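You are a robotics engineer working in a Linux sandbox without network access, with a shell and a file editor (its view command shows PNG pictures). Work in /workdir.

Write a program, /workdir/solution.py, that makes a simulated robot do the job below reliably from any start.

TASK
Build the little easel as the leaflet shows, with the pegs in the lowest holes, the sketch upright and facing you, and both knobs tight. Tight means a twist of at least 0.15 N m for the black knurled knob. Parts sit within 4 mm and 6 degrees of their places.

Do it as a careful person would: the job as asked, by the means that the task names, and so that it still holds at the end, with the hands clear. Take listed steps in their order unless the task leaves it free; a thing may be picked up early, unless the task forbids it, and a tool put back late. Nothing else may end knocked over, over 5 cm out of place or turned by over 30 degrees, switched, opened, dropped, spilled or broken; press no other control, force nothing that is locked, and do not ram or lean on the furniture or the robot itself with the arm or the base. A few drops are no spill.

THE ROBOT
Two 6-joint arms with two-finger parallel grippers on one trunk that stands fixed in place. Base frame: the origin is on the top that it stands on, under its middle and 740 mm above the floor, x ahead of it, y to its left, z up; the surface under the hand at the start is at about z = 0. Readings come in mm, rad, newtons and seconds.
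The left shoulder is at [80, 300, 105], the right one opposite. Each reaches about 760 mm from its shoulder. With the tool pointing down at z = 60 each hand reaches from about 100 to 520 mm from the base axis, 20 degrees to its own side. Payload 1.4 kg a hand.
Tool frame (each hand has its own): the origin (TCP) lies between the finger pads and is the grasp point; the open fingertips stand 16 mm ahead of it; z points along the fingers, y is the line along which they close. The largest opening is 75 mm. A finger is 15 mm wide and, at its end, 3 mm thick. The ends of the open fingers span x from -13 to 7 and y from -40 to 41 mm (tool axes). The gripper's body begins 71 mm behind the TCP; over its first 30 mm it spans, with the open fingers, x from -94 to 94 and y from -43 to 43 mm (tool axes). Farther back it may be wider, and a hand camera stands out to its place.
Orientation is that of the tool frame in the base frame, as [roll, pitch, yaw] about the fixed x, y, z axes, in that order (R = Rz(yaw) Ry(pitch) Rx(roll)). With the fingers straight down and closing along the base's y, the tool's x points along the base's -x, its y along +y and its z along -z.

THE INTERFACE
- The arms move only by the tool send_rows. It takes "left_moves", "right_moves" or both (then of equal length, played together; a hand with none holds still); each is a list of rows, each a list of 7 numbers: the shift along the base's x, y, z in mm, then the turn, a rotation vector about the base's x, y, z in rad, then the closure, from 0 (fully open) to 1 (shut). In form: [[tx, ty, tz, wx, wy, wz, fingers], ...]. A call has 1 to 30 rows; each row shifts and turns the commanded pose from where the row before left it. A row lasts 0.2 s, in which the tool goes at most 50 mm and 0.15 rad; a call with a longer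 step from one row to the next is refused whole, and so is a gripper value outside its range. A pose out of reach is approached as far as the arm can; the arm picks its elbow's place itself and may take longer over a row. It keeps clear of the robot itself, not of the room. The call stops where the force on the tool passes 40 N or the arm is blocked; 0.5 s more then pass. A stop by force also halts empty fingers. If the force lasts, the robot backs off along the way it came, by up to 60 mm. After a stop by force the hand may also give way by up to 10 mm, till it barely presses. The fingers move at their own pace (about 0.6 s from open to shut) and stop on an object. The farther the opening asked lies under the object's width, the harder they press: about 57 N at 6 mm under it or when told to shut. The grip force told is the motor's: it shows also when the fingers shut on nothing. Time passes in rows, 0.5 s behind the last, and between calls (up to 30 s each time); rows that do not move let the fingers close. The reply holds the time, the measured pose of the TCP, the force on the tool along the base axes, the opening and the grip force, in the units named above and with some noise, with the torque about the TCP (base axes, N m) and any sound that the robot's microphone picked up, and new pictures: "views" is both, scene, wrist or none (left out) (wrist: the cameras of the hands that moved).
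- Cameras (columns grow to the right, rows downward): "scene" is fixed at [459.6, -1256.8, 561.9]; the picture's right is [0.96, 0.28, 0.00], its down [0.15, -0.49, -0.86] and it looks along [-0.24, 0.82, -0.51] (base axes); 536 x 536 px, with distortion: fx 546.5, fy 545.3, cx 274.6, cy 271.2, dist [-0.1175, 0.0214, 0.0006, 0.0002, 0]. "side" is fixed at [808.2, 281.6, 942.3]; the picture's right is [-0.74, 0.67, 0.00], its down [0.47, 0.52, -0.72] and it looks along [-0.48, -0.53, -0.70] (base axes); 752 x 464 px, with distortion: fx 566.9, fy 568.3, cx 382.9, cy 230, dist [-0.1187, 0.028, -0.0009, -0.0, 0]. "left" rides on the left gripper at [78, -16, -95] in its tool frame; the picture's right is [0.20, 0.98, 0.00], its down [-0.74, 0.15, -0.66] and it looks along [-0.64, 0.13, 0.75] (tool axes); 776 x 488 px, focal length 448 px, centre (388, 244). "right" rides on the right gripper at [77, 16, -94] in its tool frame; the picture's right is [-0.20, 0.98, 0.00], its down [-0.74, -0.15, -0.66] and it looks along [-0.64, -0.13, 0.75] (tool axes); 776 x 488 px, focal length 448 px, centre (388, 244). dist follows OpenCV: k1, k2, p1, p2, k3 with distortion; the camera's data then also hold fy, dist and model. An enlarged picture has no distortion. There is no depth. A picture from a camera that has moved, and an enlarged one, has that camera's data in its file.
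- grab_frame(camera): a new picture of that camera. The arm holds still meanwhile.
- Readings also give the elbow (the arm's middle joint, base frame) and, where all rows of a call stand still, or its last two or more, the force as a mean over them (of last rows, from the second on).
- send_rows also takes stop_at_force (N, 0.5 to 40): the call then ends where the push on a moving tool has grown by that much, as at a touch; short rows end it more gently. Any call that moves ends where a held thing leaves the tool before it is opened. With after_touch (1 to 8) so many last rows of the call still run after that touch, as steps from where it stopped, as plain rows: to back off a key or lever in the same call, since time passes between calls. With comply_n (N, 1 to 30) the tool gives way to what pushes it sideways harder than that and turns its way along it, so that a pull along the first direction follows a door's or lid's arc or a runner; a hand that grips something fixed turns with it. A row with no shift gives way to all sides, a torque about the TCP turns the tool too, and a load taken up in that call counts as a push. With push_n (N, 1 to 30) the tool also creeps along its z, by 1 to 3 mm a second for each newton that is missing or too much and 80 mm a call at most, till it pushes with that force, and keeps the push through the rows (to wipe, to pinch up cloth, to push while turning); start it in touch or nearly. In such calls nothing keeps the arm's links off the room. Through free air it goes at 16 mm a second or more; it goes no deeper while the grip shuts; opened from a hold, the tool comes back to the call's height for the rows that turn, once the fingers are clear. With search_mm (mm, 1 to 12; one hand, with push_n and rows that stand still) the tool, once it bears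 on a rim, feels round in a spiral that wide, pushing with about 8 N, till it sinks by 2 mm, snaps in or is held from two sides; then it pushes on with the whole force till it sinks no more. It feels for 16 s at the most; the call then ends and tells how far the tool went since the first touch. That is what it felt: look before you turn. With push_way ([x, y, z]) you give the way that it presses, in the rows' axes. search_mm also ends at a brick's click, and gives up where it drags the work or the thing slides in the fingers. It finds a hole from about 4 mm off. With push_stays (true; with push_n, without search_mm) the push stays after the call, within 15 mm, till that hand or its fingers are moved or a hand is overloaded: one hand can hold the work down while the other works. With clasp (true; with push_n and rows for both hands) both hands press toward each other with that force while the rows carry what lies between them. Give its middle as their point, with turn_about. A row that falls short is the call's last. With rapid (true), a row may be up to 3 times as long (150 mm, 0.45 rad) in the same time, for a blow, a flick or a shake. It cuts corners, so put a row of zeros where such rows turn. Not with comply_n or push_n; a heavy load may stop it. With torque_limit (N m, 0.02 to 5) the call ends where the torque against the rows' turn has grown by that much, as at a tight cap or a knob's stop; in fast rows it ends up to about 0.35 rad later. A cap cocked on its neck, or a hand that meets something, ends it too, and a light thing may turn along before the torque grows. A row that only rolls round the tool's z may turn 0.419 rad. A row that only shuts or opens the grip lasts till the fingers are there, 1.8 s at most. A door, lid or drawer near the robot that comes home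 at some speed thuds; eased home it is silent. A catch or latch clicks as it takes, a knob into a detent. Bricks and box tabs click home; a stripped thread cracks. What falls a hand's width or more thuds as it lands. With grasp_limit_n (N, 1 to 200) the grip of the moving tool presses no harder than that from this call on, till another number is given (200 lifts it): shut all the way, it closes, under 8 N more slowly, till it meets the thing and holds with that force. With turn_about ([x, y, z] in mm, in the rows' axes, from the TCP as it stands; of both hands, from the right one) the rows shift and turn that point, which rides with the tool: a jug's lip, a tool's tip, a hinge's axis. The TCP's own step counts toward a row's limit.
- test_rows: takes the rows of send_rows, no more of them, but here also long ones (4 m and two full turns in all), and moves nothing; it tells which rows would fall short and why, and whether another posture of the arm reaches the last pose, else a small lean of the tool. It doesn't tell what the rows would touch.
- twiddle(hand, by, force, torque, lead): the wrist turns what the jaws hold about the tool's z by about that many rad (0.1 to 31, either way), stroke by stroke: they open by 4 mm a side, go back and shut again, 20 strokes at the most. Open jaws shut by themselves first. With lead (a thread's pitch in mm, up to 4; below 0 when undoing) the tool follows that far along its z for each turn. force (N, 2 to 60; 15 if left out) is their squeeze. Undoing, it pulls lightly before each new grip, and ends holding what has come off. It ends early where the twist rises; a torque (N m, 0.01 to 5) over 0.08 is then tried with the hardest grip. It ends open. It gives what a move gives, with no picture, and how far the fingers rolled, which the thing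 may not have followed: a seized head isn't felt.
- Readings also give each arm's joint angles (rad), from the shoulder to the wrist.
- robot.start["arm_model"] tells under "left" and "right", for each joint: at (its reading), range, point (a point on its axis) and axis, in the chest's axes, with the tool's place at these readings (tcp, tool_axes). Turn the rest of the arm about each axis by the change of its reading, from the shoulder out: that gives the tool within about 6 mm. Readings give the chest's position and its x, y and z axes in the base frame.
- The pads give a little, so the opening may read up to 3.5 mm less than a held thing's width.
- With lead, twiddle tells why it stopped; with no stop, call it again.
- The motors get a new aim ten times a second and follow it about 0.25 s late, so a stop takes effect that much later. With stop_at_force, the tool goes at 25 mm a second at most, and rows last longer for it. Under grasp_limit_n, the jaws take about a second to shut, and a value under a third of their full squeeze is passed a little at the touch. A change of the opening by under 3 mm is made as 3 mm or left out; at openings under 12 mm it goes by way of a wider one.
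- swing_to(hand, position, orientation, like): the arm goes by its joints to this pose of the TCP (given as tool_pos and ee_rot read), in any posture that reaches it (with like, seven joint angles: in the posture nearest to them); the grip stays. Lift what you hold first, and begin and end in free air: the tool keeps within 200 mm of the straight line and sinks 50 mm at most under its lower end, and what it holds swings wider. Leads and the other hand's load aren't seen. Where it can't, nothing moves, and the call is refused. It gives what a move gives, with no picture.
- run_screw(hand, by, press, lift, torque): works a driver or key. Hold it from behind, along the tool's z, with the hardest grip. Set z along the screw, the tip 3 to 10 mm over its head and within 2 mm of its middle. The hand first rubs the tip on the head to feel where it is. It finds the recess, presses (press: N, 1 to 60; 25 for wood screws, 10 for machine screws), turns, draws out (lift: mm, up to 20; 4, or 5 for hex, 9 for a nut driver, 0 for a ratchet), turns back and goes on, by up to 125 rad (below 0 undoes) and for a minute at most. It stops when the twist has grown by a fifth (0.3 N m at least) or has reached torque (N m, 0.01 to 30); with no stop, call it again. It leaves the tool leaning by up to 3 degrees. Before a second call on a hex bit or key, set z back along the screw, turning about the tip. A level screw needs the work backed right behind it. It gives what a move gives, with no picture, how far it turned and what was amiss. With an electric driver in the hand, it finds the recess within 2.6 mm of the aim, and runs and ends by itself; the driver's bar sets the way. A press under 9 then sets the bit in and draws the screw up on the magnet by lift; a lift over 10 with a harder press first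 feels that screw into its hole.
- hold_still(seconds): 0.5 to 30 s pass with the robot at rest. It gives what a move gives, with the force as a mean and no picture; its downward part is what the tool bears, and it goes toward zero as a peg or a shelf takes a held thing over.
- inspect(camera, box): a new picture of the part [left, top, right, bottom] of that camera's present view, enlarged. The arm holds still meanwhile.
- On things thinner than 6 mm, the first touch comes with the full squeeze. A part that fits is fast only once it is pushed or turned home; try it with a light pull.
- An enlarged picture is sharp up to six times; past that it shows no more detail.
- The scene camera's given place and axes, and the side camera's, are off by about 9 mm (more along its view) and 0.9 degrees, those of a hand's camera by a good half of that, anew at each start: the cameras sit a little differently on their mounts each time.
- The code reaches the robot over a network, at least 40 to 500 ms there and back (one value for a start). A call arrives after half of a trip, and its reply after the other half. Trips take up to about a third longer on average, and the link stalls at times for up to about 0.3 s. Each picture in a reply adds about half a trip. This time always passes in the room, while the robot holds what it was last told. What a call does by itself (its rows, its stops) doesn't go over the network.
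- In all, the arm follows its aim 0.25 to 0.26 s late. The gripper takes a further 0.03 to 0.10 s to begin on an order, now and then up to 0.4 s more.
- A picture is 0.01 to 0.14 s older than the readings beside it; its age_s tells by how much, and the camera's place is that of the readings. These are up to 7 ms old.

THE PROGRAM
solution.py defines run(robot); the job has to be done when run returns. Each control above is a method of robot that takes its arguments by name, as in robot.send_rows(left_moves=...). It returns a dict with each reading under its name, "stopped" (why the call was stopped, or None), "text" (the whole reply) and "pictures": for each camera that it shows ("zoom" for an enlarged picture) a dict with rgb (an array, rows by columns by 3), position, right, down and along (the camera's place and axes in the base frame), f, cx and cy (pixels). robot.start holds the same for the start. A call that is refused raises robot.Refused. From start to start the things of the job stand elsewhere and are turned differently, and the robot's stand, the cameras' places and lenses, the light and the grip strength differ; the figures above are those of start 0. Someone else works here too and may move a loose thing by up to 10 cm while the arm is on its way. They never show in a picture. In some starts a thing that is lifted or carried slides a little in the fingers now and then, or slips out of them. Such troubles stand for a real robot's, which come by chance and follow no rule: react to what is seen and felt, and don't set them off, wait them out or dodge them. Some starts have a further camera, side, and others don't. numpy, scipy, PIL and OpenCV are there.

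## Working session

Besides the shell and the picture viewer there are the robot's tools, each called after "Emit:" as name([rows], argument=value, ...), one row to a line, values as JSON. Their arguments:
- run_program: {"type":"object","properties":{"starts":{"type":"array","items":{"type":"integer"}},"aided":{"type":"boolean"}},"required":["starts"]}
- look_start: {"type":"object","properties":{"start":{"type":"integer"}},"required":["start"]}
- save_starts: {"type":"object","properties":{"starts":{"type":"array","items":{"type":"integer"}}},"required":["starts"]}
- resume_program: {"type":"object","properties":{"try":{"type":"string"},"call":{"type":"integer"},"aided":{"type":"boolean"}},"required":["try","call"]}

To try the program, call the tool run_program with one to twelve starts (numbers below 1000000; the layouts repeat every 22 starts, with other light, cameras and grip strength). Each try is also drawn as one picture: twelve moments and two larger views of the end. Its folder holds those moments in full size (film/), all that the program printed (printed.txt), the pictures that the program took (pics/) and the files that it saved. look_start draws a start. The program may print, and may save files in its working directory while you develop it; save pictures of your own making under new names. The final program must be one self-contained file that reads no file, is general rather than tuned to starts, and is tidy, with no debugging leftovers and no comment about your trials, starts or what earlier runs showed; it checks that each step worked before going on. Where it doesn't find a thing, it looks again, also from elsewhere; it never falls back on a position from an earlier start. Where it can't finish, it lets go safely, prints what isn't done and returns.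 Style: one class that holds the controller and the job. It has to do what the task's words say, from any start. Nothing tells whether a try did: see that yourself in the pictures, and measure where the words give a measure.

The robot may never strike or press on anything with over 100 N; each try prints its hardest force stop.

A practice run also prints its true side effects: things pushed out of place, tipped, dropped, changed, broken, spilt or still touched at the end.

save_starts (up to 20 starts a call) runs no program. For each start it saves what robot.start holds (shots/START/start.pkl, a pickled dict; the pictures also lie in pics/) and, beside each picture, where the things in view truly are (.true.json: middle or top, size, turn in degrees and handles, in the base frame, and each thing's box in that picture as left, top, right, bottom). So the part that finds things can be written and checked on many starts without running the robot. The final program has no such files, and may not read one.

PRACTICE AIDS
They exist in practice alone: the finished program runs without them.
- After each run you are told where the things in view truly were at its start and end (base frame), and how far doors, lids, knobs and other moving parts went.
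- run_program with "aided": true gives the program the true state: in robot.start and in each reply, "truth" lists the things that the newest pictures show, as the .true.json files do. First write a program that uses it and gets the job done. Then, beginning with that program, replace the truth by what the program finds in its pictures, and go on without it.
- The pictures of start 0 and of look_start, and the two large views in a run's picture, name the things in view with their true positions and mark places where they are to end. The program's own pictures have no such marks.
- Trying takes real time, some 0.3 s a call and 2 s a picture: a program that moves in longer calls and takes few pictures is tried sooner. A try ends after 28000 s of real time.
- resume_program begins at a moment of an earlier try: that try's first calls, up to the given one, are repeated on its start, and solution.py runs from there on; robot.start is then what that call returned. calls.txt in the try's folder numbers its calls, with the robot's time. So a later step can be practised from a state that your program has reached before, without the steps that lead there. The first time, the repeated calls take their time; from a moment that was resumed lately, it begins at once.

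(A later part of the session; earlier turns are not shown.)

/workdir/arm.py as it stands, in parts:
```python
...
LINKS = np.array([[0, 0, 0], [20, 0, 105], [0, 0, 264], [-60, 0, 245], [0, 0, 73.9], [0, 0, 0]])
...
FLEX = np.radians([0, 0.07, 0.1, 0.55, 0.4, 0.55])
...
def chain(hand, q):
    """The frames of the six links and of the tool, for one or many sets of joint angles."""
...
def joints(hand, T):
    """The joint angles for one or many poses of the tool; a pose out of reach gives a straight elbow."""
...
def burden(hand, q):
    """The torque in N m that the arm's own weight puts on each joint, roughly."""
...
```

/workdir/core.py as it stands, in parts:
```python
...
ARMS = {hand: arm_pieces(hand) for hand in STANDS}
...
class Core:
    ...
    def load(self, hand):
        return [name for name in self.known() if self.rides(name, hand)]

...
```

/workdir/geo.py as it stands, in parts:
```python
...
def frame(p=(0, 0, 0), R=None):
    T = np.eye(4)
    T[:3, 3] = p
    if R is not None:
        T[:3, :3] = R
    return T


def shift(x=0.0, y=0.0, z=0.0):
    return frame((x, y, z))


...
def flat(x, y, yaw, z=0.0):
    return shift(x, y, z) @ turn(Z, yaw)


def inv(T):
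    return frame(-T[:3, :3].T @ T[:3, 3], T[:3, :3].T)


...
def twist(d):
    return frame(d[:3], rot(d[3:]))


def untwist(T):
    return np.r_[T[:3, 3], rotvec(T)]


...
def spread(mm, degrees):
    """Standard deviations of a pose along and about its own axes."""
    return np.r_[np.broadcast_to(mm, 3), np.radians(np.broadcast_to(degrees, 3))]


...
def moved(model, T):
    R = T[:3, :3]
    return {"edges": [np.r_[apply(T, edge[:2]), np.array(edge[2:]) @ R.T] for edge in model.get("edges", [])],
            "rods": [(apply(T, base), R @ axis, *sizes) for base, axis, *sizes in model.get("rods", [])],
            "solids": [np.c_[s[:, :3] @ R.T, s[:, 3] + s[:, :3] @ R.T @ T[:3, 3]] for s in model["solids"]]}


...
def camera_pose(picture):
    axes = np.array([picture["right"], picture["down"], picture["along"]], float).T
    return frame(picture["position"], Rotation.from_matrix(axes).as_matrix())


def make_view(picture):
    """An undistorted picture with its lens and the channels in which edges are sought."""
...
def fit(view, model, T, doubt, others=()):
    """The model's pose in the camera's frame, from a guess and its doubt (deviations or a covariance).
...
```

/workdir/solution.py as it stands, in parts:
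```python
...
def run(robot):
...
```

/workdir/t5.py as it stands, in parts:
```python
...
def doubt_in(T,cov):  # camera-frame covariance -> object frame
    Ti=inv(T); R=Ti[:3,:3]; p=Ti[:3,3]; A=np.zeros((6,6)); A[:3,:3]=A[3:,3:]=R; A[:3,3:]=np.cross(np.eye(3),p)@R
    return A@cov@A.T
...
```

View /workdir/m.png

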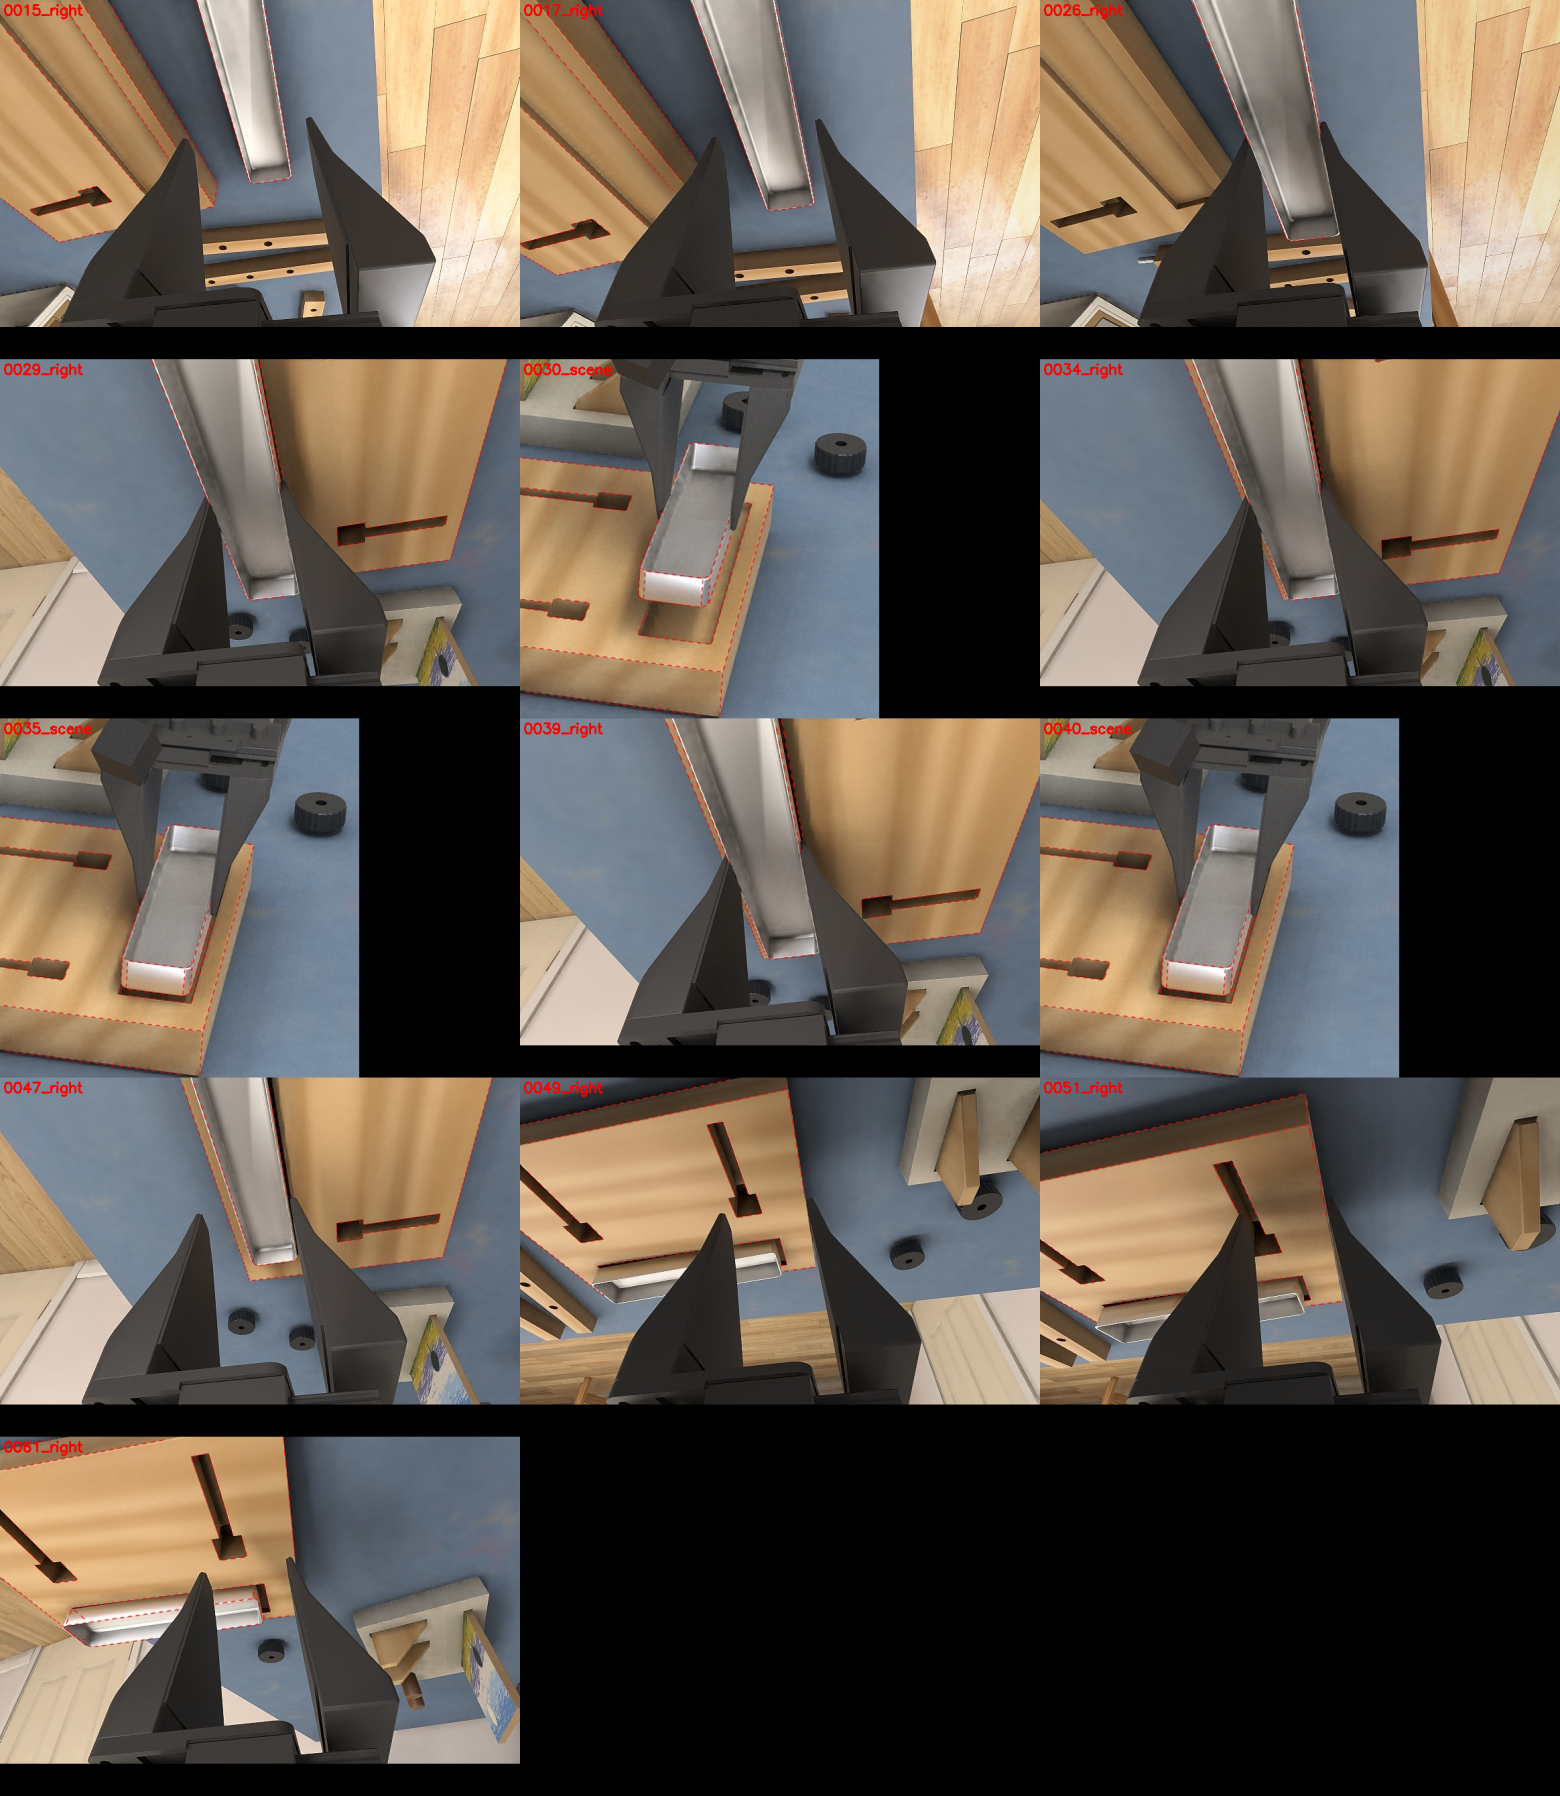

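```bash
cd /workdir; cat > t12.py <<'E'
from devk import *
import glob,json
from scipy.optimize import least_squares
from t5 import doubt_in
def pics(run,cam):
    for f in sorted(glob.glob(f'runs/{run}/pics/*_{cam}.png')):
        p=json.load(open(f[:-3]+'json')); p['rgb']=cv2.imread(f)[:,:,::-1]; yield int(f.split('/')[-1][:3]),p
st=pickle.load(open('shots/0/start.pkl','rb')); R0=frame(st['right_tool_pos'],Rotation.from_euler('xyz',st['right_ee_rot']).as_matrix())
M=inv(R0)@camera_pose(st['pictures']['right']); M1=M@twist([5.8,0,-13.4,0,0,0])
W=flat(273,-285,2)@shift(-6.5); z0=np.radians([-1.49,0.31,-0.72,0.54,-3.35,0.19])
D=[]
for run,last in(('009_start0',999),('011_start0',999),('012_start0',52)):
    for n,p in pics(run,'right'):
        if n==0 or n>last or (run[:3]=='012' and 26<=n<=44): continue
        v=make_view(p); q=joints('right',v['pose']@inv(M)); T=chain('right',q+z0+FLEX*burden('right',q))[6]; T0=inv(T@M1)@W
        oth=[s for link,side,pl,_ in ARMS['right'][2:] if link==6 for s in moved({'solids':[pl]},inv(M1)@shift(y=side*(37.5 if n<14 or run[:3]!='012' else 24)))['solids']]
        r=fit(v,SHAPES['plinth'],T0,doubt_in(T0,np.diag(spread(4,1.)**2)),oth)
        if r['share']>.8 and r['pieces']>60: D.append((run[:3],n,q,r['pose'],r['info']))
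pickle.dump((M,W,D),open('d0.pkl','wb')); print(len(D))
E
python3 t12.py; cat > t13.py <<'E'
from devk import *
import arm
from scipy.optimize import least_squares
M,W,D=pickle.load(open('d0.pkl','rb')); Q=np.array([d[2] for d in D]); tau=np.array([burden('right',q) for q in Q])
print(np.degrees(Q).min(0),np.degrees(Q).max(0))
prev=np.r_[[Q[0]],Q[:-1]]; dirn=np.sign(Q-prev)
L0=arm.LINKS.copy()
def res(x,feat,links,raw=False):
    arm.LINKS[:]=L0+(x[-18:].reshape(6,3) if links else 0)
    dq=sum(x[9+6*k:15+6*k]*f for k,f in enumerate(feat))/100; F=chain('right',Q+dq)[:,6]; out=[]
    for T,d in zip(F,D):
        true=W@flat(*x[:3])@inv(d[3])@inv(M@twist(np.r_[x[3:6],x[6:9]/100])); e=untwist(inv(T)@true); out.append(np.r_[e[:3],e[3:]*200])
    return np.array(out)
one=np.ones_like(Q)
for name,feat,links in(('flex',[one,tau],0),('links',[one,tau],1),('gain',[one,tau,Q-Q.mean(0)],0),('dir',[one,tau,dirn],0),('sgn',[one,tau,np.tanh(tau/.03)],0),('sin',[one,tau,np.sin(Q),np.cos(Q)],0),('sin2',[one,tau,np.sin(2*Q),np.cos(2*Q)],0)):
    n=9+6*len(feat)+18*links
    x=least_squares(lambda x:np.r_[res(x,feat,links).ravel(),x[:3]*3,x[3:6]*.1,x[6:]*0.3],np.zeros(n),loss='soft_l1',max_nfev=8).x
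    e=res(x,feat,links); print(name,'rms',e[:,:3].std(0),np.degrees(e[:,3:].std(0)/200),'mount',x[3:9]); print('    ',*np.degrees(x[9:9+6*len(feat)].reshape(-1,6)/100),x[-18:] if links else '')
    if name=='flex':
        for d,r in list(zip(D,e))[-16:]: print('   ',d[0],d[1],np.degrees(d[2]).round(),r[:3],np.degrees(r[3:]/200))
E
timeout 550 python3 t13.py
```

```text
73
[ -45.83  -49.94   94.63   58.02  -41.18 -105.54] [ 60.31  18.4  138.63  85.18  37.49 106.52]
flex rms [0.98 1.05 0.85] [0.3  0.2  0.23] mount [ 3.36 -3.48 -9.14 -0.22  1.53 -1.43]
     [-1.54  0.28 -0.71  1.59 -3.36  1.46] [ 0.   -0.02 -0.07  0.62  0.28  0.03] 
    009 140 [ -8.  -5. 108.  70.  -7. -32.] [ 0.41 -0.1  -0.66] [-0.19 -0.01  0.43]
    009 142 [-11. -19. 118.  77.  -7.  61.] [-0.06  0.52 -0.47] [-0.27 -0.04 -0.33]
    009 144 [-46.   1. 116.  81. -41.  -3.] [-0.5  -0.48 -1.04] [-0.41  0.17  0.02]
    009 147 [-16. -47. 135.  75. -19.  78.] [-1.35  0.49 -0.09] [-1.   -0.09 -0.31]
    009 149 [-13. -49. 137.  73. -18.  83.] [-1.51  0.44  0.03] [-1.08 -0.12 -0.26]
    009 151 [-14. -50. 139.  72. -19.  82.] [-1.12  0.24  0.09] [-0.97 -0.1  -0.35]
    011 5 [-27.   1. 113.  82. -24.  75.] [ 0.41  1.4  -1.25] [-0.13  0.08 -0.08]
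    011 7 [ -7.  -9. 112.  80.  -8.  91.] [-0.22  0.83 -0.76] [-0.01 -0.07  0.17]
    011 10 [  5. -10. 112.  80.   2.  26.] [-0.58 -0.04 -0.11] [-0.16 -0.2   0.31]
    011 12 [ -7. -18. 118.  78.  -5. -39.] [-0.5  -0.28 -0.29] [-0.06  0.06 -0.06]
    011 15 [ -7. -12. 115.  78.  -5. -92.] [ 0.59 -0.7  -0.73] [-0.11  0.19  0.34]
    012 5 [-27.   1. 112.  82. -24.  75.] [ 0.35  1.44 -1.22] [-0.12  0.08 -0.07]
    012 7 [ 12.  -4. 110.  80.   8.  79.] [-0.09  0.66 -0.66] [-0.11 -0.03  0.22]
    012 10 [  2. -21. 119.  77.   2. -34.] [-0.49  0.11  0.15] [ 0.05  0.11 -0.08]
    012 20 [-6. 17. 95. 68.  3. 88.] [ 2.77  0.24 -3.32] [-0.21  0.25 -0.05]
    012 22 [ -7.  18. 100.  60.   4.  88.] [ 2.93  0.73 -3.69] [-0.32  0.28  0.  ]
links rms [0.8  0.92 0.64] [0.25 0.19 0.23] mount [ 3.23 -5.22 -8.05 -0.29  1.5  -1.31]
     [-1.35 -0.16 -0.39  0.64 -3.32  1.46] [-0.    0.01  0.13  0.49  0.12  0.02] [ 0.2  -1.21  0.38  0.93 -0.    0.38  0.15 -0.    1.09 -0.78 -0.    0.17 -0.25 -0.   -1.15 -0.25  0.91 -2.6 ]
gain rms [0.91 0.99 0.82] [0.29 0.21 0.22] mount [ 3.33 -3.66 -9.12 -0.22  1.51 -1.42]
     [-1.55  0.22 -0.67  1.66 -3.34  1.44] [-0.    0.01 -0.09  0.44 -0.13  0.01] [ 0.16  0.    0.38 -0.5  -0.29 -0.08] 
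dir rms [0.97 1.02 0.86] [0.31 0.19 0.16] mount [ 3.37 -3.54 -9.05 -0.25  1.47 -1.47]
     [-1.55  0.34 -0.66  1.62 -3.37  1.48] [-0.   -0.02 -0.09  0.6   0.13  0.01] [-0.12  0.03  0.   -0.06 -0.08 -0.15] 
sgn rms [1.04 1.11 0.76] [0.21 0.21 0.22] mount [ 3.34 -3.54 -8.84 -0.07  1.61 -1.38]
     [-1.52  0.08 -0.51  1.65 -3.3   1.44] [ 0.   -0.06 -0.02  0.39 -0.1   0.  ] [-0.    0.33 -0.51  0.07  0.1   0.1 ] 
sin rms [1.56 1.6  0.8 ] [0.31 0.26 0.22] mount [ 2.94 -3.47 -5.69  0.15  1.71 -1.28]
     [-0.89 -0.01 -0.34  1.1  -1.66  1.12] [-0.   -0.05 -0.21  0.57  0.01  0.01] [ 0.21 -0.04 -0.3   0.97 -0.17 -0.09] [-0.72  0.15 -0.05  0.63 -1.56  0.14] 
sin2 rms [1.48 1.49 0.82] [0.35 0.31 0.25] mount [ 3.04 -3.71 -5.82  0.13  1.68 -1.29]
     [-1.18 -0.17 -0.37  1.16 -2.04  1.23] [-0.   -0.05 -0.25  0.53 -0.09  0.01] [ 0.14 -0.18 -0.07  1.02 -0.07 -0.06] [-0.38  0.35  0.17 -0.67 -1.27  0.01] 
```

```bash
cd /workdir; ls; wc -l *.py
```

```text
__pycache__
arm.py
ba.py
core.py
d0.pkl
dev.py
devk.py
dump.py
fake.py
fk2.py
geo.py
geo_old.py
job.py
k0.pkl
k3.pkl
kin.py
kk0.pkl
kk3.pkl
lay.py
m.png
m2.png
mont.py
ov.py
parts.py
pics
runs
shots
show.py
solution.py
start0
t1.py
t10.py
t11.py
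t12.py
t13.py
t2.py
t3.py
t4.py
t5.py
t6.py
t7.py
t8.py
t9.py
things.py
    91 arm.py
    26 ba.py
   418 core.py
    50 dev.py
    75 devk.py
     6 dump.py
    32 fake.py
    16 fk2.py
   348 geo.py
   337 geo_old.py
   159 job.py
    51 kin.py
    13 lay.py
    13 mont.py
     6 ov.py
    27 parts.py
    24 show.py
    29 solution.py
    18 t1.py
    12 t10.py
    27 t11.py
    19 t12.py
    20 t13.py
    26 t2.py
    16 t3.py
    23 t4.py
    25 t5.py
    13 t6.py
    27 t7.py
     9 t8.py
    33 t9.py
    87 things.py
  2076 total
```

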